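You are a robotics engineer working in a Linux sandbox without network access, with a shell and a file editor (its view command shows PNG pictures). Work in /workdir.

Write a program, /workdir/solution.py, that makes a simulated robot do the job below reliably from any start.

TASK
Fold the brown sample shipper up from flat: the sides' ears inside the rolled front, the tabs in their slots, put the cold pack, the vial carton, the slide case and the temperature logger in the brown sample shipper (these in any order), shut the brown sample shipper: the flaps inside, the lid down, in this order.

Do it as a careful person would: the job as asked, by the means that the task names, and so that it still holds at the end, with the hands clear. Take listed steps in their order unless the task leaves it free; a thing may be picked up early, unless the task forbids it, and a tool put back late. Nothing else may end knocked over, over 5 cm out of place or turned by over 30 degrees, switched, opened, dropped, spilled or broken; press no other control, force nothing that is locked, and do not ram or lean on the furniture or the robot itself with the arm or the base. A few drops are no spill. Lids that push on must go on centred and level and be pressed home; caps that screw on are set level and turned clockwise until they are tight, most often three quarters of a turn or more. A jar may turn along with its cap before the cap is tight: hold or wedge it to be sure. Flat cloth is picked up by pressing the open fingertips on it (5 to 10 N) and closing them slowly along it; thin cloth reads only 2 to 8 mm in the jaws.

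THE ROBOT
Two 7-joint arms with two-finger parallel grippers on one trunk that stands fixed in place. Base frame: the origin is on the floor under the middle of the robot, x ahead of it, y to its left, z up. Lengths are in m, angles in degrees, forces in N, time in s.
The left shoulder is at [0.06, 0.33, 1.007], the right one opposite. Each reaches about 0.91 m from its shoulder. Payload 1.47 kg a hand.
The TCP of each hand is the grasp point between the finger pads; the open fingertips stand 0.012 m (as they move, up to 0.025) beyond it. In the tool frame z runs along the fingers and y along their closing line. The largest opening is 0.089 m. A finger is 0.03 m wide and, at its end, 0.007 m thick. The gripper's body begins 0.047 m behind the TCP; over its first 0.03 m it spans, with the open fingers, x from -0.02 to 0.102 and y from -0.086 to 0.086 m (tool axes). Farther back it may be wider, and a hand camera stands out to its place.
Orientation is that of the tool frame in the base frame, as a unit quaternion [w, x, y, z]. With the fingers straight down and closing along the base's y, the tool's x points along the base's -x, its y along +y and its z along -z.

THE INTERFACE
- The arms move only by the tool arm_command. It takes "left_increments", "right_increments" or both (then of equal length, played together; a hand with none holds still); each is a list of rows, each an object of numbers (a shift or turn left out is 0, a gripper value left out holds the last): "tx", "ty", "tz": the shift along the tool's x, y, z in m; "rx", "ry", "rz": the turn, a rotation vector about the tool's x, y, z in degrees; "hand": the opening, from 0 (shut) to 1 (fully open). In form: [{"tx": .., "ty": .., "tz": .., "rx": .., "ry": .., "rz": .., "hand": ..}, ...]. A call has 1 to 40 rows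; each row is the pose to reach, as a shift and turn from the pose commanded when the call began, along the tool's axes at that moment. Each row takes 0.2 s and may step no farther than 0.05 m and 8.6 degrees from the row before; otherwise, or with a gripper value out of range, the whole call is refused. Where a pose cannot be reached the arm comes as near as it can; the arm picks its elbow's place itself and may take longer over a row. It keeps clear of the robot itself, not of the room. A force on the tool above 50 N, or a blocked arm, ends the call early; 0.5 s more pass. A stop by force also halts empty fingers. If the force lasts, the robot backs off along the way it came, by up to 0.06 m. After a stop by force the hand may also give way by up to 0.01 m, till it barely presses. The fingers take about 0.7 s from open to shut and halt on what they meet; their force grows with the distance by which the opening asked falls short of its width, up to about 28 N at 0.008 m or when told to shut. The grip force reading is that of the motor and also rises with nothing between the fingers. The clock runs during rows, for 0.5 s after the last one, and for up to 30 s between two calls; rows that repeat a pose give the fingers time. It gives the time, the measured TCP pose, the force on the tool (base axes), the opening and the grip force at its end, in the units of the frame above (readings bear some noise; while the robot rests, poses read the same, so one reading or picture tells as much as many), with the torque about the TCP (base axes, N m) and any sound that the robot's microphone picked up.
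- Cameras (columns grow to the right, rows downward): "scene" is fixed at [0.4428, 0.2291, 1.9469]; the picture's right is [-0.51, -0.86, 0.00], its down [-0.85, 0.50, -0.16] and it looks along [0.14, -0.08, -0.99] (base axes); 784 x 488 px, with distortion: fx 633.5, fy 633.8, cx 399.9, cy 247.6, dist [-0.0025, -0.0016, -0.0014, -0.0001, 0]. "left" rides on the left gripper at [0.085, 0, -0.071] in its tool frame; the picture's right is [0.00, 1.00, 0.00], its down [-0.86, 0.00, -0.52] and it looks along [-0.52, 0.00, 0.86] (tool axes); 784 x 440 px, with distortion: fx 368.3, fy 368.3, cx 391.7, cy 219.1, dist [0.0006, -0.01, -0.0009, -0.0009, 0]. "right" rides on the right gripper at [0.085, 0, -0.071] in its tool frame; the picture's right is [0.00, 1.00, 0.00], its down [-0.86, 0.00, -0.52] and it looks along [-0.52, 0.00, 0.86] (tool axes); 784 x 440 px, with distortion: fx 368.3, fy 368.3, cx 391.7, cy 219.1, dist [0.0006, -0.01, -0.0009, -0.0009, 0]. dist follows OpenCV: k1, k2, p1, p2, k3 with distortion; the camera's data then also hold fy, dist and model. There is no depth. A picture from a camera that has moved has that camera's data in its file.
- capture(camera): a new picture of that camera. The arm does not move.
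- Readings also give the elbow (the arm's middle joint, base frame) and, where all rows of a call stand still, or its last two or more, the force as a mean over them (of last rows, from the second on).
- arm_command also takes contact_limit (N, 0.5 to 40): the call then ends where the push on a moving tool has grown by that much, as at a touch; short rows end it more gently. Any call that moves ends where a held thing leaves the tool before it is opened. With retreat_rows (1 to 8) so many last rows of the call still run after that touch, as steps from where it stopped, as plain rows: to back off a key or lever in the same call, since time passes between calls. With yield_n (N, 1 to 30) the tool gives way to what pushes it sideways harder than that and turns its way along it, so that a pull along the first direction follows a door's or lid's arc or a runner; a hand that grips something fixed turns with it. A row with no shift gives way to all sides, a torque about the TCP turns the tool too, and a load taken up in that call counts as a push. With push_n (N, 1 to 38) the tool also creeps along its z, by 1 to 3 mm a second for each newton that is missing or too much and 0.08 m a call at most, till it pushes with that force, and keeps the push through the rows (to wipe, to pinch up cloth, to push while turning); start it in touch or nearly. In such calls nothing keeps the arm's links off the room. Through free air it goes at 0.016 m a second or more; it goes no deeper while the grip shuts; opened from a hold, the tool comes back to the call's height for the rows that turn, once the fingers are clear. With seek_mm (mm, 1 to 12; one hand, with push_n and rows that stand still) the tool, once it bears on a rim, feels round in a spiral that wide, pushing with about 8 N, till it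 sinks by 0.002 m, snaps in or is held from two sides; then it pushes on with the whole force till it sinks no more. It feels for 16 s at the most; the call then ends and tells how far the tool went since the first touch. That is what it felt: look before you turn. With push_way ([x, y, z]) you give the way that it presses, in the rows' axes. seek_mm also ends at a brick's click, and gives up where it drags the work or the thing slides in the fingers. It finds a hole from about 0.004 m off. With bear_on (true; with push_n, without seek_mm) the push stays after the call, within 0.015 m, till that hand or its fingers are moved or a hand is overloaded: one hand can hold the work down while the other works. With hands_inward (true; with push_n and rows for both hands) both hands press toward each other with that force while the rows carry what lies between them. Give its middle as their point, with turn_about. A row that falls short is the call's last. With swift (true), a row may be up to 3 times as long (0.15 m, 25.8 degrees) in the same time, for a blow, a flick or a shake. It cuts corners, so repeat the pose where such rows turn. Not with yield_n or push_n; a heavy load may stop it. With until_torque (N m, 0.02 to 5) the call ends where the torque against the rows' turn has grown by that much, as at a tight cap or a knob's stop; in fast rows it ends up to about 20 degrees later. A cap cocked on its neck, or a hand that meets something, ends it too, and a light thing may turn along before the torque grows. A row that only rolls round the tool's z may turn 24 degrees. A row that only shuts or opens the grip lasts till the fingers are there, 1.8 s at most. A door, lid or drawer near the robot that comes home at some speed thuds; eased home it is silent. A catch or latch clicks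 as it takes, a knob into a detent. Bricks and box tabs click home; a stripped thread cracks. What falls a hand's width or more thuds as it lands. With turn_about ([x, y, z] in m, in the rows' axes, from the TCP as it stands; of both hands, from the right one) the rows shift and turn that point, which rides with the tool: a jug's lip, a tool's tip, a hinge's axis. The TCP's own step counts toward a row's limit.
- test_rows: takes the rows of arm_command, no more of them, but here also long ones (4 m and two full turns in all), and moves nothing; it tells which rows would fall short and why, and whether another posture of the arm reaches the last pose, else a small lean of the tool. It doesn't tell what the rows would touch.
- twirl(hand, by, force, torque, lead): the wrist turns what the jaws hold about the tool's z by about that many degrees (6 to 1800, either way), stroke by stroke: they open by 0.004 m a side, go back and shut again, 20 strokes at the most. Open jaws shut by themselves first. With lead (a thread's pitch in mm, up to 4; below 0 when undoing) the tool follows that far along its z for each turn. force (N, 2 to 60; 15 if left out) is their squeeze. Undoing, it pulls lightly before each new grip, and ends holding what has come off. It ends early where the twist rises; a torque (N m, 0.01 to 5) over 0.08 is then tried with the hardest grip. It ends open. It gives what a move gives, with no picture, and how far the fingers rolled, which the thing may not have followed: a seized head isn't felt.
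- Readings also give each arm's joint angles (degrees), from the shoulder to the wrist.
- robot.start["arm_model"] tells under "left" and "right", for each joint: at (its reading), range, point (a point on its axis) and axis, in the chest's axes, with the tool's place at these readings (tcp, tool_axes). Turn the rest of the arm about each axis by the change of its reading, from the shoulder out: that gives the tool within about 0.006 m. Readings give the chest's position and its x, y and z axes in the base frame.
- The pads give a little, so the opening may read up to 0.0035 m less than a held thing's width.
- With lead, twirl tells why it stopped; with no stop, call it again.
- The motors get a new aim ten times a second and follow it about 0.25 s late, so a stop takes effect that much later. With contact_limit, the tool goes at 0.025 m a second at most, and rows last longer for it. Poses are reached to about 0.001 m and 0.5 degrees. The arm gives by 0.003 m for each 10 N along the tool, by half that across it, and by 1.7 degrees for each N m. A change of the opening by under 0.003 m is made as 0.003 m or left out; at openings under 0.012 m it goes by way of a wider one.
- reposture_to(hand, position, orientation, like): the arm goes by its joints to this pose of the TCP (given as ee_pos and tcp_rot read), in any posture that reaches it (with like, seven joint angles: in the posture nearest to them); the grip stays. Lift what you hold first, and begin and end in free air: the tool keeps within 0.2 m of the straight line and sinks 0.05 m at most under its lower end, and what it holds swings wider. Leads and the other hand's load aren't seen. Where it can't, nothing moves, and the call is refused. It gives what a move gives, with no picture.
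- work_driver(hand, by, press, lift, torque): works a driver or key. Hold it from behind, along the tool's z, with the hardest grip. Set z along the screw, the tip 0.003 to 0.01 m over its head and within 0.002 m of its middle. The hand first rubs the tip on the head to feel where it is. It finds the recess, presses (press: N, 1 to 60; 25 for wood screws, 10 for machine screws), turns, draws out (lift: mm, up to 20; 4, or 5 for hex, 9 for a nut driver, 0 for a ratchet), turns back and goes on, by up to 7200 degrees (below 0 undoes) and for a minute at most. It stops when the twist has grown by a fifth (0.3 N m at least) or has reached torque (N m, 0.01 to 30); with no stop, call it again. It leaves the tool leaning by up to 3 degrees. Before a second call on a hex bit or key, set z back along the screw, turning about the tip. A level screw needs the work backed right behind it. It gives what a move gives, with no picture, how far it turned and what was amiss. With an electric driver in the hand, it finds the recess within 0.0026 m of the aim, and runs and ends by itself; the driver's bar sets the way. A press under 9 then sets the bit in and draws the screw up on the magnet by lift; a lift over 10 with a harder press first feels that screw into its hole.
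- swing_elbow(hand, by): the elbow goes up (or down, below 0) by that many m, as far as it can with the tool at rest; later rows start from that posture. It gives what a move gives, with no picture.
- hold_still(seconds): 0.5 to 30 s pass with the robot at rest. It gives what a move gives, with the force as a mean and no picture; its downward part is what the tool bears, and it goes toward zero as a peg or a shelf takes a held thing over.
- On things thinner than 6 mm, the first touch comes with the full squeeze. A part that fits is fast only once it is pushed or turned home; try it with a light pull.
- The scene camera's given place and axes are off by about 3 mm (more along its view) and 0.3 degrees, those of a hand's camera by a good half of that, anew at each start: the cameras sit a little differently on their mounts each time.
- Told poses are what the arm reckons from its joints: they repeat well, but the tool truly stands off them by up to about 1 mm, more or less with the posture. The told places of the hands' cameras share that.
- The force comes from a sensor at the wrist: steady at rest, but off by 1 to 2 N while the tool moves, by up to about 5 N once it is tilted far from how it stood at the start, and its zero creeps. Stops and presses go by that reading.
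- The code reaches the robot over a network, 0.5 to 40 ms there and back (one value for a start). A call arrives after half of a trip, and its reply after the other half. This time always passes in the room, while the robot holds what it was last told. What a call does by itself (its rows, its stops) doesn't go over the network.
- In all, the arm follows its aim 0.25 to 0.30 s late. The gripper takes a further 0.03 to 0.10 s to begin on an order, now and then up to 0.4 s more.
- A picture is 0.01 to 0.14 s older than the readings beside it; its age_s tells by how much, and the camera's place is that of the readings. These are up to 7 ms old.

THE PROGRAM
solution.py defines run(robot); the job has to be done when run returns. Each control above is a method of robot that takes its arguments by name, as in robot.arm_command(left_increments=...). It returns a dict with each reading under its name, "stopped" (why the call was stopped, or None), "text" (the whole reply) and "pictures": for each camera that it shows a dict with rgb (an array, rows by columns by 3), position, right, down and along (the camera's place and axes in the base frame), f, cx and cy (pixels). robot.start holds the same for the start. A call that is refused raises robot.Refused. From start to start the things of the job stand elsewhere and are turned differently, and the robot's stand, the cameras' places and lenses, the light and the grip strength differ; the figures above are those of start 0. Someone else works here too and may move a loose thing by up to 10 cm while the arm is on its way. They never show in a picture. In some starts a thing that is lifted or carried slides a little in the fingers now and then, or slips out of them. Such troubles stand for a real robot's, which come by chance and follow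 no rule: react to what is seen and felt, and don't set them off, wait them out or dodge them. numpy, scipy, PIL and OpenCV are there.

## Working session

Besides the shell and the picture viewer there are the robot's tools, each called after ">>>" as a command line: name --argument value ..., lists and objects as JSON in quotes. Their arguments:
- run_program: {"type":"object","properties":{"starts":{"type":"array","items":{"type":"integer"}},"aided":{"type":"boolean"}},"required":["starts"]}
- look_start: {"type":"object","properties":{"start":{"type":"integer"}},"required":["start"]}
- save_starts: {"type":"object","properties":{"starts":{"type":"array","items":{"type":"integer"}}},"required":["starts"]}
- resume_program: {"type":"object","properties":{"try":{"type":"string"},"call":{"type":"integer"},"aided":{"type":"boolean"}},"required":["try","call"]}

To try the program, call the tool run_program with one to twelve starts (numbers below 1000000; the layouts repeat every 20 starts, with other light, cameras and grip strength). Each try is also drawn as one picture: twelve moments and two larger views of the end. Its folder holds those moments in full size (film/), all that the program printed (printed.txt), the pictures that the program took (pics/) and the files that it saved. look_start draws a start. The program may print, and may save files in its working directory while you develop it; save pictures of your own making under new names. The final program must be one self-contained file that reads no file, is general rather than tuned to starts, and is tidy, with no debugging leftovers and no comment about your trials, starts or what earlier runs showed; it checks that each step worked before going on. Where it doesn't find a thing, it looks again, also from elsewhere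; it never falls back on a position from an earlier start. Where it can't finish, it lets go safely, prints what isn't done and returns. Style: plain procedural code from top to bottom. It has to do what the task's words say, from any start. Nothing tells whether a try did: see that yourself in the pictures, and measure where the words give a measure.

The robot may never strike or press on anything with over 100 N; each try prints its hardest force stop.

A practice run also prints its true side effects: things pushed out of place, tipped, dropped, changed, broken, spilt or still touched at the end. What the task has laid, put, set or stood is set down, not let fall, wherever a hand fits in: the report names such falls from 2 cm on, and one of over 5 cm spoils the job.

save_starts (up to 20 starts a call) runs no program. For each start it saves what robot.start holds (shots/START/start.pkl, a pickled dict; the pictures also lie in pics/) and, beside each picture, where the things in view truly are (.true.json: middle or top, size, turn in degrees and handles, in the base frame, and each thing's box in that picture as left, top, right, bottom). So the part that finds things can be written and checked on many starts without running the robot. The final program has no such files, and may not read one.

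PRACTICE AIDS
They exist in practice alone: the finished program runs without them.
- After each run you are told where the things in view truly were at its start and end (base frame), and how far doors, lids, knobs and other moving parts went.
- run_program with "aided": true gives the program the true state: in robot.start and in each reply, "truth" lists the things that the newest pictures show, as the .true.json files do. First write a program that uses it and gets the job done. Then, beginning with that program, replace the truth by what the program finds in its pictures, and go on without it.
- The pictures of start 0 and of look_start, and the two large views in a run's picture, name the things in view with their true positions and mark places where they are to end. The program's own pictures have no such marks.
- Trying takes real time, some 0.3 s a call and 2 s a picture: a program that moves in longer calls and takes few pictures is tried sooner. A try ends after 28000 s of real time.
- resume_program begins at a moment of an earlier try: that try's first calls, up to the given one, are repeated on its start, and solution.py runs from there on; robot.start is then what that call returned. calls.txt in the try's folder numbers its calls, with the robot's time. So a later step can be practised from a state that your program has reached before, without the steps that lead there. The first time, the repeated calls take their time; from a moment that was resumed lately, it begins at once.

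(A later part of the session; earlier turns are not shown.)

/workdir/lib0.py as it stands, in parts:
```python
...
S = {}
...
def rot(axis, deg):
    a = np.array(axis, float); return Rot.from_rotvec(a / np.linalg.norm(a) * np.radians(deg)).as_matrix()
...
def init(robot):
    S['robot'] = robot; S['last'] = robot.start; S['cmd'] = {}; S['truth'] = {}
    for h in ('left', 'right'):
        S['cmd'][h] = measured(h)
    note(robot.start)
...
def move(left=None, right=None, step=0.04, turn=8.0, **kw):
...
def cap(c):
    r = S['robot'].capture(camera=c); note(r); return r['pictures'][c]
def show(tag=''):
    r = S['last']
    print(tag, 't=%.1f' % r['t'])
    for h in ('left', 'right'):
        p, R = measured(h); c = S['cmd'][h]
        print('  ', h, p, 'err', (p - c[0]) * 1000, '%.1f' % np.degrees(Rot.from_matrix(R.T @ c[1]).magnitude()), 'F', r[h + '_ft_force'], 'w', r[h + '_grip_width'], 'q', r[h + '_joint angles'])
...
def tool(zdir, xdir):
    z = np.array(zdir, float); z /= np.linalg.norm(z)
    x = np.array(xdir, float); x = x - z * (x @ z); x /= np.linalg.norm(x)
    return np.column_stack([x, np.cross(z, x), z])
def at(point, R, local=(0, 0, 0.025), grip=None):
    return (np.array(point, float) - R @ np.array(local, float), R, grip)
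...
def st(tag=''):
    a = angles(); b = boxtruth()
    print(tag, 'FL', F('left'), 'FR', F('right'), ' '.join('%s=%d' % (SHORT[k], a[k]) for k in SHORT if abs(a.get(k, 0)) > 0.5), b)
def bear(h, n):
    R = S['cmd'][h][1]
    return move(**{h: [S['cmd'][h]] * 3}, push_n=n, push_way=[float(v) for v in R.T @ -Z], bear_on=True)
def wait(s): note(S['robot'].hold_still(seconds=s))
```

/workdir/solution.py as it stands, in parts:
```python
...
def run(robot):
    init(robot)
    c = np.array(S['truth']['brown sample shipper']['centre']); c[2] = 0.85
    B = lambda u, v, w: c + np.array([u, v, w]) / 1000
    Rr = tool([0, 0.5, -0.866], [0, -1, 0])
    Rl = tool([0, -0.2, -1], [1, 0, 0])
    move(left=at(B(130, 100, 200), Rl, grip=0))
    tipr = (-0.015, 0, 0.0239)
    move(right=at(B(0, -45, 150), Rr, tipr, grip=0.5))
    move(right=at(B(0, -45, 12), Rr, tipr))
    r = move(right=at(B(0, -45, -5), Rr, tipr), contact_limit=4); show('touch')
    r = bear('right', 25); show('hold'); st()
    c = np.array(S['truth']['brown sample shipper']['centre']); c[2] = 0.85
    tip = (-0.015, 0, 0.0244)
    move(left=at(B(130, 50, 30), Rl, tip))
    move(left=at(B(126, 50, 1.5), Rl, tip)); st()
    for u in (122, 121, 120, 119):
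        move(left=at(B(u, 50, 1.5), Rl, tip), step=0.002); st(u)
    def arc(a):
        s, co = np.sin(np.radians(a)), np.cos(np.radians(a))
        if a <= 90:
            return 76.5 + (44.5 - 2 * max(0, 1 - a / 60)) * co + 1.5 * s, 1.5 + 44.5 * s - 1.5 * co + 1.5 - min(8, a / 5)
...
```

```bash
cd /workdir; cat > e4.py <<'E'
def run(robot):
    init(robot)
    c = np.array(S['truth']['brown sample shipper']['centre']); c[2] = 0.85
    B = lambda u, v, w: c + np.array([u, v, w]) / 1000
    Rr = tool([0, 0.5, -0.866], [0, -1, 0])
    Rl = tool([-0.08, 0, -1], [0, 1, 0])
    move(left=at(B(130, 100, 200), Rl, grip=1))
    tipr = (-0.015, 0, 0.0239)
    move(right=at(B(0, -55, 150), Rr, tipr, grip=0.5))
    move(right=at(B(0, -55, 12), Rr, tipr))
    r = move(right=at(B(0, -55, -5), Rr, tipr), contact_limit=4)
    r = bear('right', 30); st()
    c = np.array(S['truth']['brown sample shipper']['centre']); c[2] = 0.85
    tip = (0, 0.0444, 0.0124)
    move(left=at(B(130, 55, 30), Rl, tip))
    move(left=at(B(126, 55, 0.8), Rl, tip)); st(); show()
    for u in (121, 119, 117):
        move(left=at(B(u, 55, 0.8), Rl, tip), step=0.002); st(u)
    def arc(a):
        s, co = np.sin(np.radians(a)), np.cos(np.radians(a))
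        if a <= 90:
            return 76.5 + (44.5 - 4 * max(0, 1 - a / 60)) * co + 1.5 * s, 1.5 + 44.5 * s - 1.5 * co + 0.8 - min(8, a / 6)
        return 76.5 + 39.5 * co + 1.5 * s, 1.5 + 39.5 * s - 1.5 * co
    def go(a0, a1):
        move(left=[at(B(arc(a)[0], 55, arc(a)[1]), Rl, tip) for a in np.linspace(a0, a1, int(abs(a1 - a0) / 4) + 2)[1:]])
    last = 0
    for a in (6, 12, 20, 30, 45, 60, 40, 75, 90, 80, 70, 60, 50, 100, 110, 120, 100, 90, 80, 70, 135, 150, 130, 120, 110, 100, 90, 70):
        go(last, a); last = a; st(a)
    wait(10); st(); wait(20); st()
    cap('left'); cap('scene')
E
cat lib0.py e4.py > solution.py
```

```text
(no output)
```

>>> run_program --starts '[19]' --aided true

```text
start 19: the program ran to its end; ended at 99 s after 42 calls; force stops 0; side effects: shipper is still touched; picture: runs/009_start19/film.png
truly, at the start (base frame, m): brown sample shipper middle [0.465, 0.198, 0.851], turned 0.0 degrees; cold pack middle [0.414, -0.04, 0.858], turned -74.0 degrees; brown sample shipper inside top [0.465, 0.2, 0.853], turned 0.0 degrees; vial carton middle [0.506, -0.083, 0.861], turned -88.0 degrees; slide case middle [0.571, -0.143, 0.858], turned -96.0 degrees; temperature logger middle [0.645, -0.132, 0.858], turned -81.0 degrees; brown sample shipper left side middle [0.366, 0.198, 0.851], turned to -0.0 degrees (shut 90.0, open 0.0); brown sample shipper inner wall middle [0.465, 0.033, 0.851], turned to 0.0 degrees (shut 90.0, open 0.0); brown sample shipper left front ear middle [0.366, 0.081, 0.851], turned to -0.0 degrees (shut 90.0, open 0.0); brown sample shipper wall top middle [0.465, 0.058, 0.851], turned to 0.0 degrees (shut 90.0, open 0.0); brown sample shipper left back ear middle [0.366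, 0.312, 0.851], turned to 0.0 degrees (shut 90.0, open 0.0); brown sample shipper front wall middle [0.465, 0.084, 0.851], turned to -0.0 degrees (shut 90.0, open 0.0); brown sample shipper back wall middle [0.465, 0.313, 0.851], turned to -0.0 degrees (shut 90.0, open 0.0); brown sample shipper right side middle [0.564, 0.198, 0.851], turned to 0.0 degrees (shut 90.0, open 0.0); brown sample shipper right front ear middle [0.564, 0.082, 0.851], turned to -0.0 degrees (shut 90.0, open 0.0); brown sample shipper left lid wing middle [0.375, 0.424, 0.851], turned to 0.0 degrees (shut 90.0, open 0.0)
truly, at the end (base frame, m): brown sample shipper middle [0.468, 0.201, 0.851], turned 0.0 degrees; brown sample shipper inside top [0.468, 0.203, 0.853], turned 0.0 degrees; vial carton middle [0.506, -0.083, 0.861], turned -88.0 degrees; slide case middle [0.571, -0.143, 0.858], turned -96.0 degrees; temperature logger middle [0.645, -0.132, 0.858], turned -81.0 degrees; brown sample shipper front wall middle [0.468, 0.087, 0.852], turned to 0.1 degrees (shut 90.0, open 0.0); brown sample shipper wall top middle [0.468, 0.061, 0.852], turned to -0.0 degrees (shut 90.0, open 0.0); brown sample shipper right side middle [0.567, 0.201, 0.851], turned to 0.0 degrees (shut 90.0, open 0.0); brown sample shipper inner wall middle [0.468, 0.036, 0.852], turned to -0.0 degrees (shut 90.0, open 0.0); brown sample shipper back wall middle [0.468, 0.316, 0.851], turned to -0.0 degrees (shut 90.0, open 0.0); brown sample shipper right back ear middle [0.567, 0.315, 0.852], turned to 0.0 degrees (shut 90.0, open 0.0); brown sample shipper right front ear middle [0.567, 0.085, 0.852], turned to 0.0 degrees (shut 90.0, open 0.0); brown sample shipper left front ear middle [0.369, 0.085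, 0.852], turned to 0.0 degrees (shut 90.0, open 0.0); brown sample shipper left side middle [0.369, 0.201, 0.852], turned to 0.1 degrees (shut 90.0, open 0.0); brown sample shipper left back ear middle [0.369, 0.315, 0.852], turned to -0.0 degrees (shut 90.0, open 0.0); brown sample shipper lid middle [0.468, 0.425, 0.852], turned to -0.0 degrees (shut 90.0, open 0.0)
truly, parts that move: brown sample shipper left side turns from 90 (shut) to 0 (open) degrees: -0 at the start, -0 to 0.1 on the way, 0.1 at the end; brown sample shipper inner wall turns from 90 (shut) to 0 (open) degrees: 0 at the start, 0 to 0 on the way, -0 at the end; brown sample shipper left front ear turns from 90 (shut) to 0 (open) degrees: -0 at the start, -0 to -0 on the way, 0 at the end; brown sample shipper wall top turns from 90 (shut) to 0 (open) degrees: 0 at the start, 0 to 0 on the way, -0 at the end; brown sample shipper left back ear turns from 90 (shut) to 0 (open) degrees: 0 at the start, 0 to 0 on the way, -0 at the end; brown sample shipper front wall turns from 90 (shut) to 0 (open) degrees: -0 at the start, -0 to 0.1 on the way, 0.1 at the end; brown sample shipper back wall turns from 90 (shut) to 0 (open) degrees: -0 at the start, -0 to -0 on the way, -0 at the end; brown sample shipper right side turns from 90 (shut) to 0 (open) degrees: 0 at the start, 0 to 0 on the way, 0 at the end
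, 44.8, 33.5, 98.0]
121 FL [ 0.  -0.6  0.2] FR [-5.2 -6.9 29. ]  ([0.466, 0.199, 0.851], 0.0, 0)
119 FL [ 0.7 -0.4  3.1] FR [-5.2 -6.8 28.8]  ([0.466, 0.199, 0.851], 0.0, 0)
117 FL [ 1.3 -0.9  3. ] FR [-5.3 -6.7 29.2]  ([0.466, 0.199, 0.851], 0.0, 0)
6 FL [-0.2 -0.6  0.1] FR [-5.3 -6.7 29. ]  ([0.466, 0.199, 0.851], 0.0, 0)
12 FL [-0.3 -0.7  0.1] FR [-5.1 -6.6 28.9]  ([0.466, 0.199, 0.851], 0.0, 0)
20 FL [-0.3 -0.4  0.1] FR [-4.9 -6.4 28.7]  ([0.466, 0.199, 0.851], 0.0, 0)
30 FL [-0.2 -0.1 -0.2] FR [-4.7 -6.3 28.3]  ([0.466, 0.199, 0.851], 0.0, 0)
45 FL [-0.2 -0.7 -0.1] FR [-4.6 -6.1 28.4]  ([0.466, 0.199, 0.851], 0.0, 0)
60 FL [-0.1 -0.7  0.2] FR [-4.7 -6.  28.6]  ([0.466, 0.2, 0.851], 0.0, 0)
40 FL [ 0.  -0.4  0.2] FR [-4.6 -5.8 28.6]  ([0.467, 0.2, 0.851], 0.0, 0)
75 FL [ 0.1 -0.5  0.3] FR [-4.5 -5.7 28.7]  ([0.467, 0.2, 0.851], 0.0, 0)
90 FL [-0.2 -0.8  0.1] FR [-4.3 -5.4 28.5]  ([0.467, 0.2, 0.851], 0.0, 0)
80 FL [-0.3 -0.4  0.4] FR [-4.3 -5.5 28.5]  ([0.467, 0.2, 0.851], 0.0, 0)
70 FL [-0.4 -0.4  0.4] FR [-4.4 -5.2 28.4]  ([0.467, 0.2, 0.851], 0.0, 0)
60 FL [ 0.1 -0.5  0.2] FR [-4.3 -5.5 28.4]  ([0.467, 0.2, 0.851], 0.0, 0)
50 FL [-0.3 -1.   0. ] FR [-4.2 -5.2 28.3]  ([0.467, 0.2, 0.851], 0.0, 0)
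100 FL [ 0.1 -0.5  0. ] FR [-4.  -5.  28.1]  ([0.467, 0.2, 0.851], 0.0, 0)
110 FL [-0.4 -0.7  0.1] FR [-3.8 -5.3 29.2]  ([0.467, 0.2, 0.851], 0.0, 0)
120 FL [-0.5 -0.2  0.4] FR [-4.1 -5.2 29.4]  ([0.467, 0.2, 0.851], 0.0, 0)
100 FL [-0.1 -0.4  0. ] FR [-3.9 -5.  29.2]  ([0.467, 0.2, 0.851], 0.0, 0)
90 FL [-0.5 -0.9  0.5] FR [-3.8 -5.1 29.2]  ([0.467, 0.2, 0.851], 0.0, 0)
80 FL [-0.5 -1.   0. ] FR [-4.  -4.8 29.3]  ([0.467, 0.2, 0.851], 0.0, 0)
70 FL [-0.3 -0.6  0.2] FR [-4.  -4.9 29.3]  ([0.467, 0.2, 0.851], 0.0, 0)
135 FL [ 0.1 -0.7  0.4] FR [-3.8 -4.7 29.2]  ([0.467, 0.2, 0.851], 0.0, 0)
150 FL [-0.5 -0.8  0.1] FR [-3.7 -4.7 29. ]  ([0.467, 0.2, 0.851], 0.0, 0)
130 FL [ 0.  -0.7  0. ] FR [-3.6 -4.5 29. ]  ([0.467, 0.2, 0.851], 0.0, 0)
120 FL [-0.5 -0.4  0.2] FR [-3.7 -4.4 29. ]  ([0.467, 0.201, 0.851], 0.0, 0)
110 FL [-0.2 -0.3 -0.1] FR [-3.6 -4.4 29. ]  ([0.467, 0.201, 0.851], 0.0, 0)
100 FL [-0.3 -0.2  0.3] FR [-3.7 -4.2 29. ]  ([0.467, 0.201, 0.851], 0.0, 0)
90 FL [-0.7 -0.6  0.3] FR [-3.5 -4.3 29. ]  ([0.467, 0.201, 0.851], 0.0, 0)
70 FL [-0.3 -0.8 -0.3] FR [-3.6 -4.  28.9]  ([0.467, 0.201, 0.851], 0.0, 0)
 FL [-0.3 -0.9 -0.3] FR [-3.3 -3.6 28.6]  ([0.468, 0.201, 0.851], 0.0, 0)
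 FL [-0.4 -0.6  0. ] FR [-3.1 -3.5 28.4]  ([0.468, 0.201, 0.851], 0.0, 0)
```

```bash
cd /workdir; head -14 runs/009_start19/printed.txt | cut -c1-200
```

```text
 FL [-0.3 -0.7 -0.1] FR [-4.1 -5.8 24.8]  ([0.466, 0.199, 0.851], 0.0, 0)
 FL [-0.2 -0.8  0. ] FR [-5.4 -6.8 28.9]  ([0.466, 0.199, 0.851], 0.0, 0)
 t=21.9
   left [0.5481 0.2544 0.8667] err [-0.6302  0.4    -0.0012] 0.1 F [-0.2, -0.8, 0.0] w 0.0888 q [44.4, 18.4, -38.5, 114.6, 14.4, 56.3, 88.2]
   right [0.4673 0.119  0.88  ] err [ 0.4  0.2 -0.1] 0.2 F [-5.4, -6.8, 28.9] w 0.0467 q [45.7, 20.9, -2.7, 111.8, 44.8, 33.5, 98.0]
121 FL [ 0.  -0.6  0.2] FR [-5.2 -6.9 29. ]  ([0.466, 0.199, 0.851], 0.0, 0)
119 FL [ 0.7 -0.4  3.1] FR [-5.2 -6.8 28.8]  ([0.466, 0.199, 0.851], 0.0, 0)
117 FL [ 1.3 -0.9  3. ] FR [-5.3 -6.7 29.2]  ([0.466, 0.199, 0.851], 0.0, 0)
6 FL [-0.2 -0.6  0.1] FR [-5.3 -6.7 29. ]  ([0.466, 0.199, 0.851], 0.0, 0)
12 FL [-0.3 -0.7  0.1] FR [-5.1 -6.6 28.9]  ([0.466, 0.199, 0.851], 0.0, 0)
20 FL [-0.3 -0.4  0.1] FR [-4.9 -6.4 28.7]  ([0.466, 0.199, 0.851], 0.0, 0)
30 FL [-0.2 -0.1 -0.2] FR [-4.7 -6.3 28.3]  ([0.466, 0.199, 0.851], 0.0, 0)
45 FL [-0.2 -0.7 -0.1] FR [-4.6 -6.1 28.4]  ([0.466, 0.199, 0.851], 0.0, 0)
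60 FL [-0.1 -0.7  0.2] FR [-4.7 -6.  28.6]  ([0.466, 0.2, 0.851], 0.0, 0)
```

```bash
cd /workdir; python3 - <<'E'
s=open('e4.py').read()
s=s.replace("Rl = tool([-0.08, 0, -1], [0, 1, 0])","Rl = tool([0.01, 0, -1], [1, 0, 0])").replace("Rl, grip=1)","Rl, grip=0)")
s=s.replace("tip = (0, 0.0444, 0.0124)","tip = (-0.015, 0, 0.0244)").replace("55, 0.8)","55, -0.5)").replace("(121, 119, 117)","(121, 119, 117, 116)")
s=s.replace("(44.5 - 4 * max","(44.5 - 5 * max").replace("+ 0.8 - min(8, a / 6)","- 0.5 - min(7, a / 6)")
open('e4.py','w').write(s)
E
cat lib0.py e4.py > solution.py
```

```text
(no output)
```

>>> run_program --starts '[19]' --aided true

```text
start 19: the program ran to its end; ended at 96 s after 43 calls; force stops 0; side effects: shipper is still touched; picture: runs/010_start19/film.png
truly, at the start (base frame, m): brown sample shipper middle [0.465, 0.198, 0.851], turned 0.0 degrees; cold pack middle [0.414, -0.04, 0.858], turned -74.0 degrees; brown sample shipper inside top [0.465, 0.2, 0.853], turned 0.0 degrees; vial carton middle [0.506, -0.083, 0.861], turned -88.0 degrees; slide case middle [0.571, -0.143, 0.858], turned -96.0 degrees; temperature logger middle [0.645, -0.132, 0.858], turned -81.0 degrees; brown sample shipper left side middle [0.366, 0.198, 0.851], turned to -0.0 degrees (shut 90.0, open 0.0); brown sample shipper inner wall middle [0.465, 0.033, 0.851], turned to 0.0 degrees (shut 90.0, open 0.0); brown sample shipper left front ear middle [0.366, 0.081, 0.851], turned to -0.0 degrees (shut 90.0, open 0.0); brown sample shipper wall top middle [0.465, 0.058, 0.851], turned to 0.0 degrees (shut 90.0, open 0.0); brown sample shipper left back ear middle [0.366, 0.312, 0.851], turned to 0.0 degrees (shut 90.0, open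 0.0); brown sample shipper front wall middle [0.465, 0.084, 0.851], turned to -0.0 degrees (shut 90.0, open 0.0); brown sample shipper back wall middle [0.465, 0.313, 0.851], turned to -0.0 degrees (shut 90.0, open 0.0); brown sample shipper right side middle [0.564, 0.198, 0.851], turned to 0.0 degrees (shut 90.0, open 0.0); brown sample shipper right front ear middle [0.564, 0.082, 0.851], turned to -0.0 degrees (shut 90.0, open 0.0); brown sample shipper left lid wing middle [0.375, 0.424, 0.851], turned to 0.0 degrees (shut 90.0, open 0.0)
truly, at the end (base frame, m): brown sample shipper middle [0.466, 0.202, 0.851], turned 1.0 degrees; brown sample shipper inside top [0.466, 0.204, 0.853], turned 1.0 degrees; vial carton middle [0.506, -0.083, 0.861], turned -88.0 degrees; slide case middle [0.571, -0.143, 0.858], turned -96.0 degrees; temperature logger middle [0.645, -0.132, 0.858], turned -81.0 degrees; brown sample shipper front wall middle [0.469, 0.088, 0.852], turned to 0.4 degrees (shut 90.0, open 0.0); brown sample shipper wall top middle [0.47, 0.062, 0.852], turned to -0.0 degrees (shut 90.0, open 0.0); brown sample shipper right side middle [0.565, 0.205, 0.852], turned to 0.2 degrees (shut 90.0, open 0.0); brown sample shipper right back ear middle [0.562, 0.319, 0.852], turned to -0.0 degrees (shut 90.0, open 0.0); brown sample shipper inner wall middle [0.47, 0.037, 0.852], turned to -0.0 degrees (shut 90.0, open 0.0); brown sample shipper right front ear middle [0.568, 0.088, 0.852], turned to 0.0 degrees (shut 90.0, open 0.0); brown sample shipper left front ear middle [0.37, 0.083, 0.852], turned to 0.4 degrees (shut 90.0, open 0.0); brown sample shipper left side middle [0.367, 0.2, 0.852], turned to 0.1 degrees (shut 90.0, open 0.0); brown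 sample shipper back wall middle [0.463, 0.317, 0.851], turned to -0.0 degrees (shut 90.0, open 0.0); brown sample shipper right lid wing middle [0.55, 0.431, 0.852], turned to -0.0 degrees (shut 90.0, open 0.0); used pipette tip middle [0.667, 0.093, 0.853], turned -160.0 degrees
truly, parts that move: brown sample shipper left side turns from 90 (shut) to 0 (open) degrees: -0 at the start, -0 to 0.1 on the way, 0.1 at the end; brown sample shipper inner wall turns from 90 (shut) to 0 (open) degrees: 0 at the start, 0 to 0 on the way, -0 at the end; brown sample shipper left front ear turns from 90 (shut) to 0 (open) degrees: -0 at the start, -0 to 0.4 on the way, 0.4 at the end; brown sample shipper wall top turns from 90 (shut) to 0 (open) degrees: 0 at the start, 0 to 0 on the way, -0 at the end; brown sample shipper left back ear turns from 90 (shut) to 0 (open) degrees: 0 at the start, 0 to 0 on the way, -0 at the end; brown sample shipper front wall turns from 90 (shut) to 0 (open) degrees: -0 at the start, -0 to 0.5 on the way, 0.4 at the end; brown sample shipper back wall turns from 90 (shut) to 0 (open) degrees: -0 at the start, -0.5 to -0 on the way, -0 at the end; brown sample shipper right side turns from 90 (shut) to 0 (open) degrees: 0 at the start, 0 to 6.3 on the way, 0.2 at the end
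-6.3 -6.3 29.9]  ([0.465, 0.2, 0.851], 0.0, 0)
117 FL [ 8.2  2.  -0.1] FR [-7.  -6.5 30.1] RS=1 ([0.465, 0.2, 0.851], 1.0, 0)
116 FL [ 9.3  2.2 -0.1] FR [-7.  -6.1 30. ] RS=1 ([0.464, 0.201, 0.851], 1.0, 0)
6 FL [ 8.   2.9 -1.4] FR [-6.6 -6.  29.9] RS=3 ([0.464, 0.201, 0.851], 1.0, 0)
12 FL [ 6.8  2.8 -2. ] FR [-6.6 -6.  29.8] RS=6 ([0.464, 0.201, 0.852], 1.0, 0)
20 FL [-0.1  0.   0.4] FR [-5.9 -5.6 29.4]  ([0.464, 0.201, 0.851], 1.0, 0)
30 FL [-0.5 -0.4  0. ] FR [-5.8 -5.5 29.3]  ([0.464, 0.201, 0.851], 1.0, 0)
45 FL [-0.1 -0.3 -0.1] FR [-6.  -5.4 29.4]  ([0.464, 0.201, 0.851], 1.0, 0)
60 FL [ 0.2 -0.4  0. ] FR [-6.  -5.2 29.2]  ([0.464, 0.201, 0.851], 1.0, 0)
40 FL [-0.1 -0.2  0. ] FR [-5.9 -5.2 29.2]  ([0.464, 0.201, 0.851], 1.0, 0)
75 FL [ 0.  -0.6  0. ] FR [-5.6 -5.  29. ]  ([0.464, 0.201, 0.851], 1.0, 0)
90 FL [-0.3 -0.6 -0.3] FR [-5.6 -4.8 29.1]  ([0.465, 0.201, 0.851], 1.0, 0)
80 FL [ 0.2 -0.2  0.5] FR [-5.4 -4.6 28.9]  ([0.465, 0.201, 0.851], 1.0, 0)
70 FL [ 0.  -0.4 -0.2] FR [-5.5 -4.6 28.9]  ([0.465, 0.201, 0.851], 1.0, 0)
60 FL [-0.6 -0.1  0.2] FR [-5.3 -4.5 28.9]  ([0.465, 0.201, 0.851], 1.0, 0)
50 FL [-0.3 -0.5 -0.1] FR [-5.2 -4.4 28.7]  ([0.465, 0.201, 0.851], 1.0, 0)
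100 FL [-0.2 -0.2  0.2] FR [-5.  -4.3 28.5]  ([0.465, 0.201, 0.851], 1.0, 0)
110 FL [ 0.3 -0.3  0.3] FR [-5.1 -4.2 28.6]  ([0.465, 0.202, 0.851], 1.0, 0)
120 FL [-0.2 -0.4  0.3] FR [-5.  -4.1 28.6]  ([0.465, 0.202, 0.851], 1.0, 0)
100 FL [ 0.  -0.2  0.3] FR [-5.1 -3.6 28.4]  ([0.465, 0.202, 0.851], 1.0, 0)
90 FL [-0.2 -0.3  0. ] FR [-5.2 -3.7 28.7]  ([0.465, 0.202, 0.851], 1.0, 0)
80 FL [-0.4 -0.3  0.2] FR [-5.2 -3.7 28.9]  ([0.465, 0.202, 0.851], 1.0, 0)
70 FL [-0.3 -0.2 -0.1] FR [-5.2 -3.7 28.6]  ([0.465, 0.202, 0.851], 1.0, 0)
135 FL [ 0.1 -0.5 -0.4] FR [-5.  -3.4 28.5]  ([0.465, 0.202, 0.851], 1.0, 0)
150 FL [-0.1 -0.2  0.2] FR [-4.9 -3.3 28.6]  ([0.465, 0.202, 0.851], 1.0, 0)
130 FL [-0.1 -0.4  0.1] FR [-4.8 -3.5 28.6]  ([0.465, 0.202, 0.851], 1.0, 0)
120 FL [-0.2 -0.3  0.1] FR [-4.8 -3.2 28.6]  ([0.465, 0.202, 0.851], 1.0, 0)
110 FL [-0.2 -0.6  0.2] FR [-4.7 -3.1 28.4]  ([0.465, 0.202, 0.851], 1.0, 0)
100 FL [-0.2 -0.2  0.1] FR [-4.8 -3.2 28.3]  ([0.465, 0.202, 0.851], 1.0, 0)
90 FL [-0.1 -0.5  0.2] FR [-4.7 -3.  28.4]  ([0.465, 0.202, 0.851], 1.0, 0)
70 FL [-0.2 -0.8  0.1] FR [-4.8 -3.1 28.6]  ([0.465, 0.202, 0.851], 1.0, 0)
 FL [-0.3 -0.9  0.2] FR [-4.4 -2.7 28.1]  ([0.466, 0.202, 0.851], 1.0, 0)
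 FL [-0.2 -0.6  0.2] FR [-4.1 -1.8 28.7]  ([0.466, 0.202, 0.851], 1.0, 0)
```

```bash
cd /workdir; head -16 runs/010_start19/printed.txt | cut -c1-200
```

```text
 FL [-0.4 -0.3  0. ] FR [-4.9 -5.5 24.1]  ([0.466, 0.199, 0.851], 0.0, 0)
 FL [0.3 0.  1.7] FR [-6.7 -7.2 29.9]  ([0.466, 0.199, 0.851], 0.0, 0)
 t=19.4
   left [0.6058 0.2545 0.8745] err [-0.9553  0.5     0.4512] 0.3 F [0.3, 0.0, 1.7] w 0.0 q [43.3, 26.2, -40.3, 105.3, 20.0, 55.5, -5.6]
   right [0.4675 0.1191 0.8799] err [ 0.4  0.1 -0.2] 0.1 F [-6.7, -7.2, 29.9] w 0.0467 q [46.1, 21.0, -3.3, 111.7, 45.4, 33.8, 97.4]
121 FL [ 2.9 -0.8  1.2] FR [-6.6 -6.8 29.9]  ([0.466, 0.199, 0.851], 0.0, 0)
119 FL [5.7 0.2 0.2] FR [-6.3 -6.3 29.9]  ([0.465, 0.2, 0.851], 0.0, 0)
117 FL [ 8.2  2.  -0.1] FR [-7.  -6.5 30.1] RS=1 ([0.465, 0.2, 0.851], 1.0, 0)
116 FL [ 9.3  2.2 -0.1] FR [-7.  -6.1 30. ] RS=1 ([0.464, 0.201, 0.851], 1.0, 0)
6 FL [ 8.   2.9 -1.4] FR [-6.6 -6.  29.9] RS=3 ([0.464, 0.201, 0.851], 1.0, 0)
12 FL [ 6.8  2.8 -2. ] FR [-6.6 -6.  29.8] RS=6 ([0.464, 0.201, 0.852], 1.0, 0)
20 FL [-0.1  0.   0.4] FR [-5.9 -5.6 29.4]  ([0.464, 0.201, 0.851], 1.0, 0)
30 FL [-0.5 -0.4  0. ] FR [-5.8 -5.5 29.3]  ([0.464, 0.201, 0.851], 1.0, 0)
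45 FL [-0.1 -0.3 -0.1] FR [-6.  -5.4 29.4]  ([0.464, 0.201, 0.851], 1.0, 0)
60 FL [ 0.2 -0.4  0. ] FR [-6.  -5.2 29.2]  ([0.464, 0.201, 0.851], 1.0, 0)
40 FL [-0.1 -0.2  0. ] FR [-5.9 -5.2 29.2]  ([0.464, 0.201, 0.851], 1.0, 0)
```

```bash
cd /workdir; cat > e4.py <<'E'
def run(robot):
    init(robot)
    c = np.array(S['truth']['brown sample shipper']['centre']); c[2] = 0.85
    B = lambda u, v, w: c + np.array([u, v, w]) / 1000
    Rr = tool([0, 0.6, -0.8], [0, -1, 0])
    RL = lambda al: rot(X, -0) @ rot(Y, al) @ tool([0, 0, -1], [1, 0, 0])
    Rl = RL(0); V = 25
    move(left=at(B(130, 100, 200), Rl, grip=0))
    tipr = (-0.015, 0, 0.0239)
    move(right=at(B(-20, -15, 150), Rr, tipr, grip=0.5))
    move(right=at(B(-20, -15, 12), Rr, tipr))
    r = move(right=at(B(-20, -15, -5), Rr, tipr), contact_limit=4)
    r = bear('right', 32); st()
    c = np.array(S['truth']['brown sample shipper']['centre']); c[2] = 0.85
    tip = (-0.015, 0, 0.0244)
    move(left=at(B(130, V, 30), Rl, tip))
    move(left=at(B(126, V, -0.3), Rl, tip)); st(); show()
    move(left=at(B(113, V, -0.3), Rl, tip), step=0.005); st(); show()
    def arc(a):
        s, co = np.sin(np.radians(a)), np.cos(np.radians(a))
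        R = RL(min(15, a * 0.8, max(0, 90 - a) * 0.5))
        if a <= 90:
            k = 8 * np.clip((60 - a) / 45, 0, 1)
            return at(B(76.5 + (44.5 - k) * co + 1.5 * s, V, 1.5 + 44.5 * s - 1.5 * co - 0.3 - min(7, max(0, a - 15) / 6)), R, tip)
        return at(B(76.5 + 39.5 * co + 1.5 * s, V, 1.5 + 39.5 * s - 1.5 * co), R, tip)
    def go(a0, a1):
        move(left=[arc(a) for a in np.linspace(a0, a1, int(abs(a1 - a0) / 6) + 2)[1:]])
    last = 0
    for a in (20, 30, 45, 60, 40, 75, 90, 80, 70, 60, 50, 100, 110, 120, 100, 90, 80, 70, 135, 150, 130, 120, 110, 100, 90, 70):
        go(last, a); last = a; st(a)
    wait(10); st(); wait(20); st()
    cap('left'); cap('scene')
E
cat lib0.py e4.py > solution.py
```

```text
(no output)
```

>>> run_program --starts '[19]' --aided true

```text
start 19: the program ran to its end; ended at 85 s after 38 calls; force stops 0; side effects: shipper is still touched; picture: runs/011_start19/film.png
truly, at the start (base frame, m): brown sample shipper middle [0.465, 0.198, 0.851], turned 0.0 degrees; cold pack middle [0.414, -0.04, 0.858], turned -74.0 degrees; brown sample shipper inside top [0.465, 0.2, 0.853], turned 0.0 degrees; vial carton middle [0.506, -0.083, 0.861], turned -88.0 degrees; slide case middle [0.571, -0.143, 0.858], turned -96.0 degrees; temperature logger middle [0.645, -0.132, 0.858], turned -81.0 degrees; brown sample shipper left side middle [0.366, 0.198, 0.851], turned to -0.0 degrees (shut 90.0, open 0.0); brown sample shipper inner wall middle [0.465, 0.033, 0.851], turned to 0.0 degrees (shut 90.0, open 0.0); brown sample shipper left front ear middle [0.366, 0.081, 0.851], turned to -0.0 degrees (shut 90.0, open 0.0); brown sample shipper wall top middle [0.465, 0.058, 0.851],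 turned to 0.0 degrees (shut 90.0, open 0.0); brown sample shipper left back ear middle [0.366, 0.312, 0.851], turned to 0.0 degrees (shut 90.0, open 0.0); brown sample shipper front wall middle [0.465, 0.084, 0.851], turned to -0.0 degrees (shut 90.0, open 0.0); brown sample shipper back wall middle [0.465, 0.313, 0.851], turned to -0.0 degrees (shut 90.0, open 0.0); brown sample shipper right side middle [0.564, 0.198, 0.851], turned to 0.0 degrees (shut 90.0, open 0.0); brown sample shipper right front ear middle [0.564, 0.082, 0.851], turned to -0.0 degrees (shut 90.0, open 0.0); brown sample shipper left lid wing middle [0.375, 0.424, 0.851], turned to 0.0 degrees (shut 90.0, open 0.0)
truly, at the end (base frame, m): brown sample shipper middle [0.466, 0.202, 0.851], turned 1.0 degrees; cold pack middle [0.414, -0.04, 0.858], turned -74.0 degrees; brown sample shipper inside top [0.466, 0.204, 0.853], turned 1.0 degrees; vial carton middle [0.506, -0.083, 0.861], turned -88.0 degrees; slide case middle [0.571, -0.143, 0.858], turned -96.0 degrees; temperature logger middle [0.645, -0.132, 0.858], turned -81.0 degrees; brown sample shipper right side middle [0.565, 0.203, 0.853], turned to 3.0 degrees (shut 90.0, open 0.0); brown sample shipper front wall middle [0.468, 0.088, 0.852], turned to 0.1 degrees (shut 90.0, open 0.0); brown sample shipper left side middle [0.367, 0.201, 0.852], turned to 0.1 degrees (shut 90.0, open 0.0); brown sample shipper wall top middle [0.468, 0.062, 0.852], turned to -0.0 degrees (shut 90.0, open 0.0); brown sample shipper right back ear middle [0.563, 0.317, 0.853], turned to 0.0 degrees (shut 90.0, open 0.0); brown sample shipper left front ear middle [0.369, 0.084, 0.852], turned to 0.0 degrees (shut 90.0, open 0.0); brown sample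 shipper inner wall middle [0.468, 0.036, 0.852], turned to -0.0 degrees (shut 90.0, open 0.0); brown sample shipper right front ear middle [0.567, 0.087, 0.853], turned to 0.0 degrees (shut 90.0, open 0.0); brown sample shipper back wall middle [0.465, 0.316, 0.851], turned to 0.1 degrees (shut 90.0, open 0.0); brown sample shipper left back ear middle [0.366, 0.314, 0.852], turned to 0.1 degrees (shut 90.0, open 0.0)
truly, parts that move: brown sample shipper left side turns from 90 (shut) to 0 (open) degrees: -0 at the start, -0 to 0.1 on the way, 0.1 at the end; brown sample shipper inner wall turns from 90 (shut) to 0 (open) degrees: 0 at the start, 0 to 0 on the way, -0 at the end; brown sample shipper left front ear turns from 90 (shut) to 0 (open) degrees: -0 at the start, -0 to -0 on the way, 0 at the end; brown sample shipper wall top turns from 90 (shut) to 0 (open) degrees: 0 at the start, 0 to 0 on the way, -0 at the end; brown sample shipper left back ear turns from 90 (shut) to 0 (open) degrees: 0 at the start, 0 to 0.1 on the way, 0.1 at the end; brown sample shipper front wall turns from 90 (shut) to 0 (open) degrees: -0 at the start, -0 to 0.1 on the way, 0.1 at the end; brown sample shipper back wall turns from 90 (shut) to 0 (open) degrees: -0 at the start, -0 to 0.1 on the way, 0.1 at the end; brown sample shipper right side turns from 90 (shut) to 0 (open) degrees: 0 at the start, 0 to 18 on the way, 3 at the end
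left [0.6    0.2266 0.8776] err [6.  2.6 3.5] 1.3 F [14.6, 2.0, -1.0] w 0.0 q [47.7, 25.3, -41.6, 106.5, 20.0, 54.5, -2.6]
   right [0.4467 0.1592 0.8799] err [-0.4  1.1 -0.2] 0.7 F [-6.9, -7.8, 31.7] w 0.0467 q [46.6, 22.5, 0.7, 111.4, 57.5, 29.8, 89.0]
20 FL [11.   1.3 -1.2] FR [-7.7 -8.2 32.5] RS=18 ([0.464, 0.2, 0.851], 1.0, 0)
30 FL [-0.3 -1.3  0.1] FR [-7.  -7.8 31.9] RS=3 ([0.464, 0.201, 0.851], 1.0, 0)
45 FL [-0.7 -1.1  0.1] FR [-6.8 -7.6 31.7] RS=3 ([0.464, 0.201, 0.851], 1.0, 0)
60 FL [-0.4 -1.   0.3] FR [-6.6 -7.4 31.4] RS=3 ([0.464, 0.201, 0.851], 1.0, 0)
40 FL [-0.9 -1.  -0.1] FR [-6.6 -7.3 31.5] RS=3 ([0.464, 0.201, 0.851], 1.0, 0)
75 FL [ 0.1 -0.7 -0.2] FR [-6.3 -7.  31.1] RS=3 ([0.465, 0.201, 0.851], 1.0, 0)
90 FL [ 0.1 -0.7  0. ] FR [-5.8 -6.5 30.7] RS=3 ([0.465, 0.201, 0.851], 1.0, 0)
80 FL [-0.7 -1.1  0.3] FR [-6.3 -6.7 31.3] RS=3 ([0.465, 0.201, 0.851], 1.0, 0)
70 FL [-0.4 -0.9  0.7] FR [-6.8 -7.  31.6] RS=3 ([0.465, 0.201, 0.851], 1.0, 0)
60 FL [-0.3 -0.9  0.1] FR [-6.6 -7.1 31.8] RS=3 ([0.465, 0.201, 0.851], 1.0, 0)
50 FL [-0.2 -1.   0. ] FR [-6.1 -6.6 31.1] RS=3 ([0.465, 0.201, 0.851], 1.0, 0)
100 FL [-0.2  0.2  0.2] FR [-5.9 -6.3 31.3] RS=3 ([0.465, 0.201, 0.851], 1.0, 0)
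110 FL [ 0.2 -0.1  0.1] FR [-5.8 -6.3 31.1] RS=3 ([0.465, 0.201, 0.851], 1.0, 0)
120 FL [-0.7 -0.6  0.3] FR [-5.8 -6.2 31. ] RS=3 ([0.465, 0.201, 0.851], 1.0, 0)
100 FL [-0.3 -0.6  0.1] FR [-5.6 -5.6 30.6] RS=3 ([0.465, 0.201, 0.851], 1.0, 0)
90 FL [-0.4 -0.5  0.6] FR [-5.7 -5.9 30.7] RS=3 ([0.465, 0.201, 0.851], 1.0, 0)
80 FL [-0.2 -0.7  0.1] FR [-5.9 -6.  31.1] RS=3 ([0.465, 0.201, 0.851], 1.0, 0)
70 FL [-0.4 -1.3  0.4] FR [-6.  -6.  31.1] RS=3 ([0.465, 0.201, 0.851], 1.0, 0)
135 FL [ 0.1 -0.5  0.6] FR [-5.2 -5.  30.5] RS=3 ([0.465, 0.201, 0.851], 1.0, 0)
150 FL [ 0.1 -0.1  0.4] FR [-5.2 -5.1 30.4] RS=3 ([0.465, 0.201, 0.851], 1.0, 0)
130 FL [ 0.  -0.4 -0.4] FR [-5.1 -4.9 30.4] RS=3 ([0.465, 0.201, 0.851], 1.0, 0)
120 FL [-0.3 -0.3 -0.1] FR [-5.1 -4.8 30.4] RS=3 ([0.465, 0.201, 0.851], 1.0, 0)
110 FL [-0.3  0.3  0.4] FR [-5.2 -5.  30.7] RS=3 ([0.465, 0.202, 0.851], 1.0, 0)
100 FL [-0.5 -0.2  0.2] FR [-5.  -4.9 30.4] RS=3 ([0.465, 0.202, 0.851], 1.0, 0)
90 FL [-0.1 -0.5  0. ] FR [-5.  -4.5 30.3] RS=3 ([0.465, 0.202, 0.851], 1.0, 0)
70 FL [ 0.1 -0.8  0.4] FR [-5.4 -5.2 30.8] RS=3 ([0.465, 0.202, 0.851], 1.0, 0)
 FL [-0.2 -0.7  0.1] FR [-4.6 -4.2 30.1] RS=3 ([0.466, 0.202, 0.851], 1.0, 0)
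 FL [-0.3 -1.1  0. ] FR [-4.7 -3.4 31. ] RS=3 ([0.466, 0.202, 0.851], 1.0, 0)
```

```bash
cd /workdir; head -18 runs/011_start19/printed.txt | cut -c1-200
```

```text
 FL [-0.2  0.1 -0.3] FR [-5.  -6.6 25.9]  ([0.466, 0.199, 0.851], 0.0, 0)
 FL [-0.1 -0.6  0.2] FR [-6.2 -7.7 30.9]  ([0.466, 0.199, 0.851], 0.0, 0)
 t=19.2
   left [0.6063 0.2247 0.8747] err [-0.7  0.7  0.6] 0.2 F [-0.1, -0.6, 0.2] w 0.0 q [46.0, 27.8, -40.7, 103.1, 21.3, 57.1, -3.4]
   right [0.4474 0.1583 0.8799] err [ 0.3  0.2 -0.2] 0.3 F [-6.2, -7.7, 30.9] w 0.0467 q [46.7, 22.5, 0.6, 111.5, 57.6, 29.4, 89.4]
 FL [14.6  2.  -1. ] FR [-6.9 -7.8 31.7] RS=3 ([0.465, 0.2, 0.851], 1.0, 0)
 t=20.4
   left [0.6    0.2266 0.8776] err [6.  2.6 3.5] 1.3 F [14.6, 2.0, -1.0] w 0.0 q [47.7, 25.3, -41.6, 106.5, 20.0, 54.5, -2.6]
   right [0.4467 0.1592 0.8799] err [-0.4  1.1 -0.2] 0.7 F [-6.9, -7.8, 31.7] w 0.0467 q [46.6, 22.5, 0.7, 111.4, 57.5, 29.8, 89.0]
20 FL [11.   1.3 -1.2] FR [-7.7 -8.2 32.5] RS=18 ([0.464, 0.2, 0.851], 1.0, 0)
30 FL [-0.3 -1.3  0.1] FR [-7.  -7.8 31.9] RS=3 ([0.464, 0.201, 0.851], 1.0, 0)
45 FL [-0.7 -1.1  0.1] FR [-6.8 -7.6 31.7] RS=3 ([0.464, 0.201, 0.851], 1.0, 0)
60 FL [-0.4 -1.   0.3] FR [-6.6 -7.4 31.4] RS=3 ([0.464, 0.201, 0.851], 1.0, 0)
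40 FL [-0.9 -1.  -0.1] FR [-6.6 -7.3 31.5] RS=3 ([0.464, 0.201, 0.851], 1.0, 0)
75 FL [ 0.1 -0.7 -0.2] FR [-6.3 -7.  31.1] RS=3 ([0.465, 0.201, 0.851], 1.0, 0)
90 FL [ 0.1 -0.7  0. ] FR [-5.8 -6.5 30.7] RS=3 ([0.465, 0.201, 0.851], 1.0, 0)
80 FL [-0.7 -1.1  0.3] FR [-6.3 -6.7 31.3] RS=3 ([0.465, 0.201, 0.851], 1.0, 0)
70 FL [-0.4 -0.9  0.7] FR [-6.8 -7.  31.6] RS=3 ([0.465, 0.201, 0.851], 1.0, 0)
```

```bash
cd /workdir; cat > e4.py <<'E'
def run(robot):
    init(robot)
    c = np.array(S['truth']['brown sample shipper']['centre']); c[2] = 0.85
    B = lambda u, v, w: c + np.array([u, v, w]) / 1000
    Rr = tool([0, 0.6, -0.8], [0, -1, 0])
    RL = lambda al: rot(Y, al) @ tool([0, 0, -1], [1, 0, 0])
    Rl = RL(0); V = 25
    move(left=at(B(130, 100, 200), Rl, grip=0))
    tipr = (-0.015, 0, 0.0239)
    move(right=at(B(-20, -15, 150), Rr, tipr, grip=0.5))
    move(right=at(B(-20, -15, 12), Rr, tipr))
    r = move(right=at(B(-20, -15, -5), Rr, tipr), contact_limit=4)
    r = bear('right', 32); st()
    c = np.array(S['truth']['brown sample shipper']['centre']); c[2] = 0.85
    tip = (-0.015, 0, 0.0244)
    move(left=at(B(130, V, 30), Rl, tip))
    move(left=at(B(126, V, -0.5), Rl, tip)); st()
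    move(left=at(B(113, V, -2), Rl, tip), step=0.005); st(); show()
    move(left=[at(B(113 - 44.5 * (1 - np.cos(a)), V, -2 + 44.5 * np.sin(a)), Rl, tip) for a in np.radians([8, 16, 24, 32])]); st(); show()
    move(left=at(B(130, V, 22), Rl, tip)); st('free')
    def arc(a):
        s, co = np.sin(np.radians(a)), np.cos(np.radians(a))
        R = RL(min(10 + a * 0.5, max(0, 90 - a) * 0.5))
        if a <= 90:
            return at(B(76.5 + 44.5 * co + 1.5 * s - 1 - 2 * (R[0,2] < -0.1), V, 1.5 + 44.5 * s - 1.5 * co - min(7, 1 + a / 10)), R, tip)
        return at(B(76.5 + 39.5 * co + 1.5 * s, V, 1.5 + 39.5 * s - 1.5 * co), R, tip)
    def go(a0, a1):
        move(left=[arc(a) for a in np.linspace(a0, a1, int(abs(a1 - a0) / 6) + 2)[1:]])
    move(left=at(B(128, V, 5.5), RL(10), tip)); st('low')
    move(left=arc(8))
    last = 8
    for a in (20, 30, 45, 60, 40, 30, 75, 90, 80, 70, 60, 50, 100, 110, 120, 100, 90, 80, 70, 135, 150, 130, 120, 110, 100, 90, 70):
        go(last, a); last = a; st(a)
    wait(10); st(); wait(20); st()
    cap('left'); cap('scene')
E
cat lib0.py e4.py > solution.py
```

```text
(no output)
```

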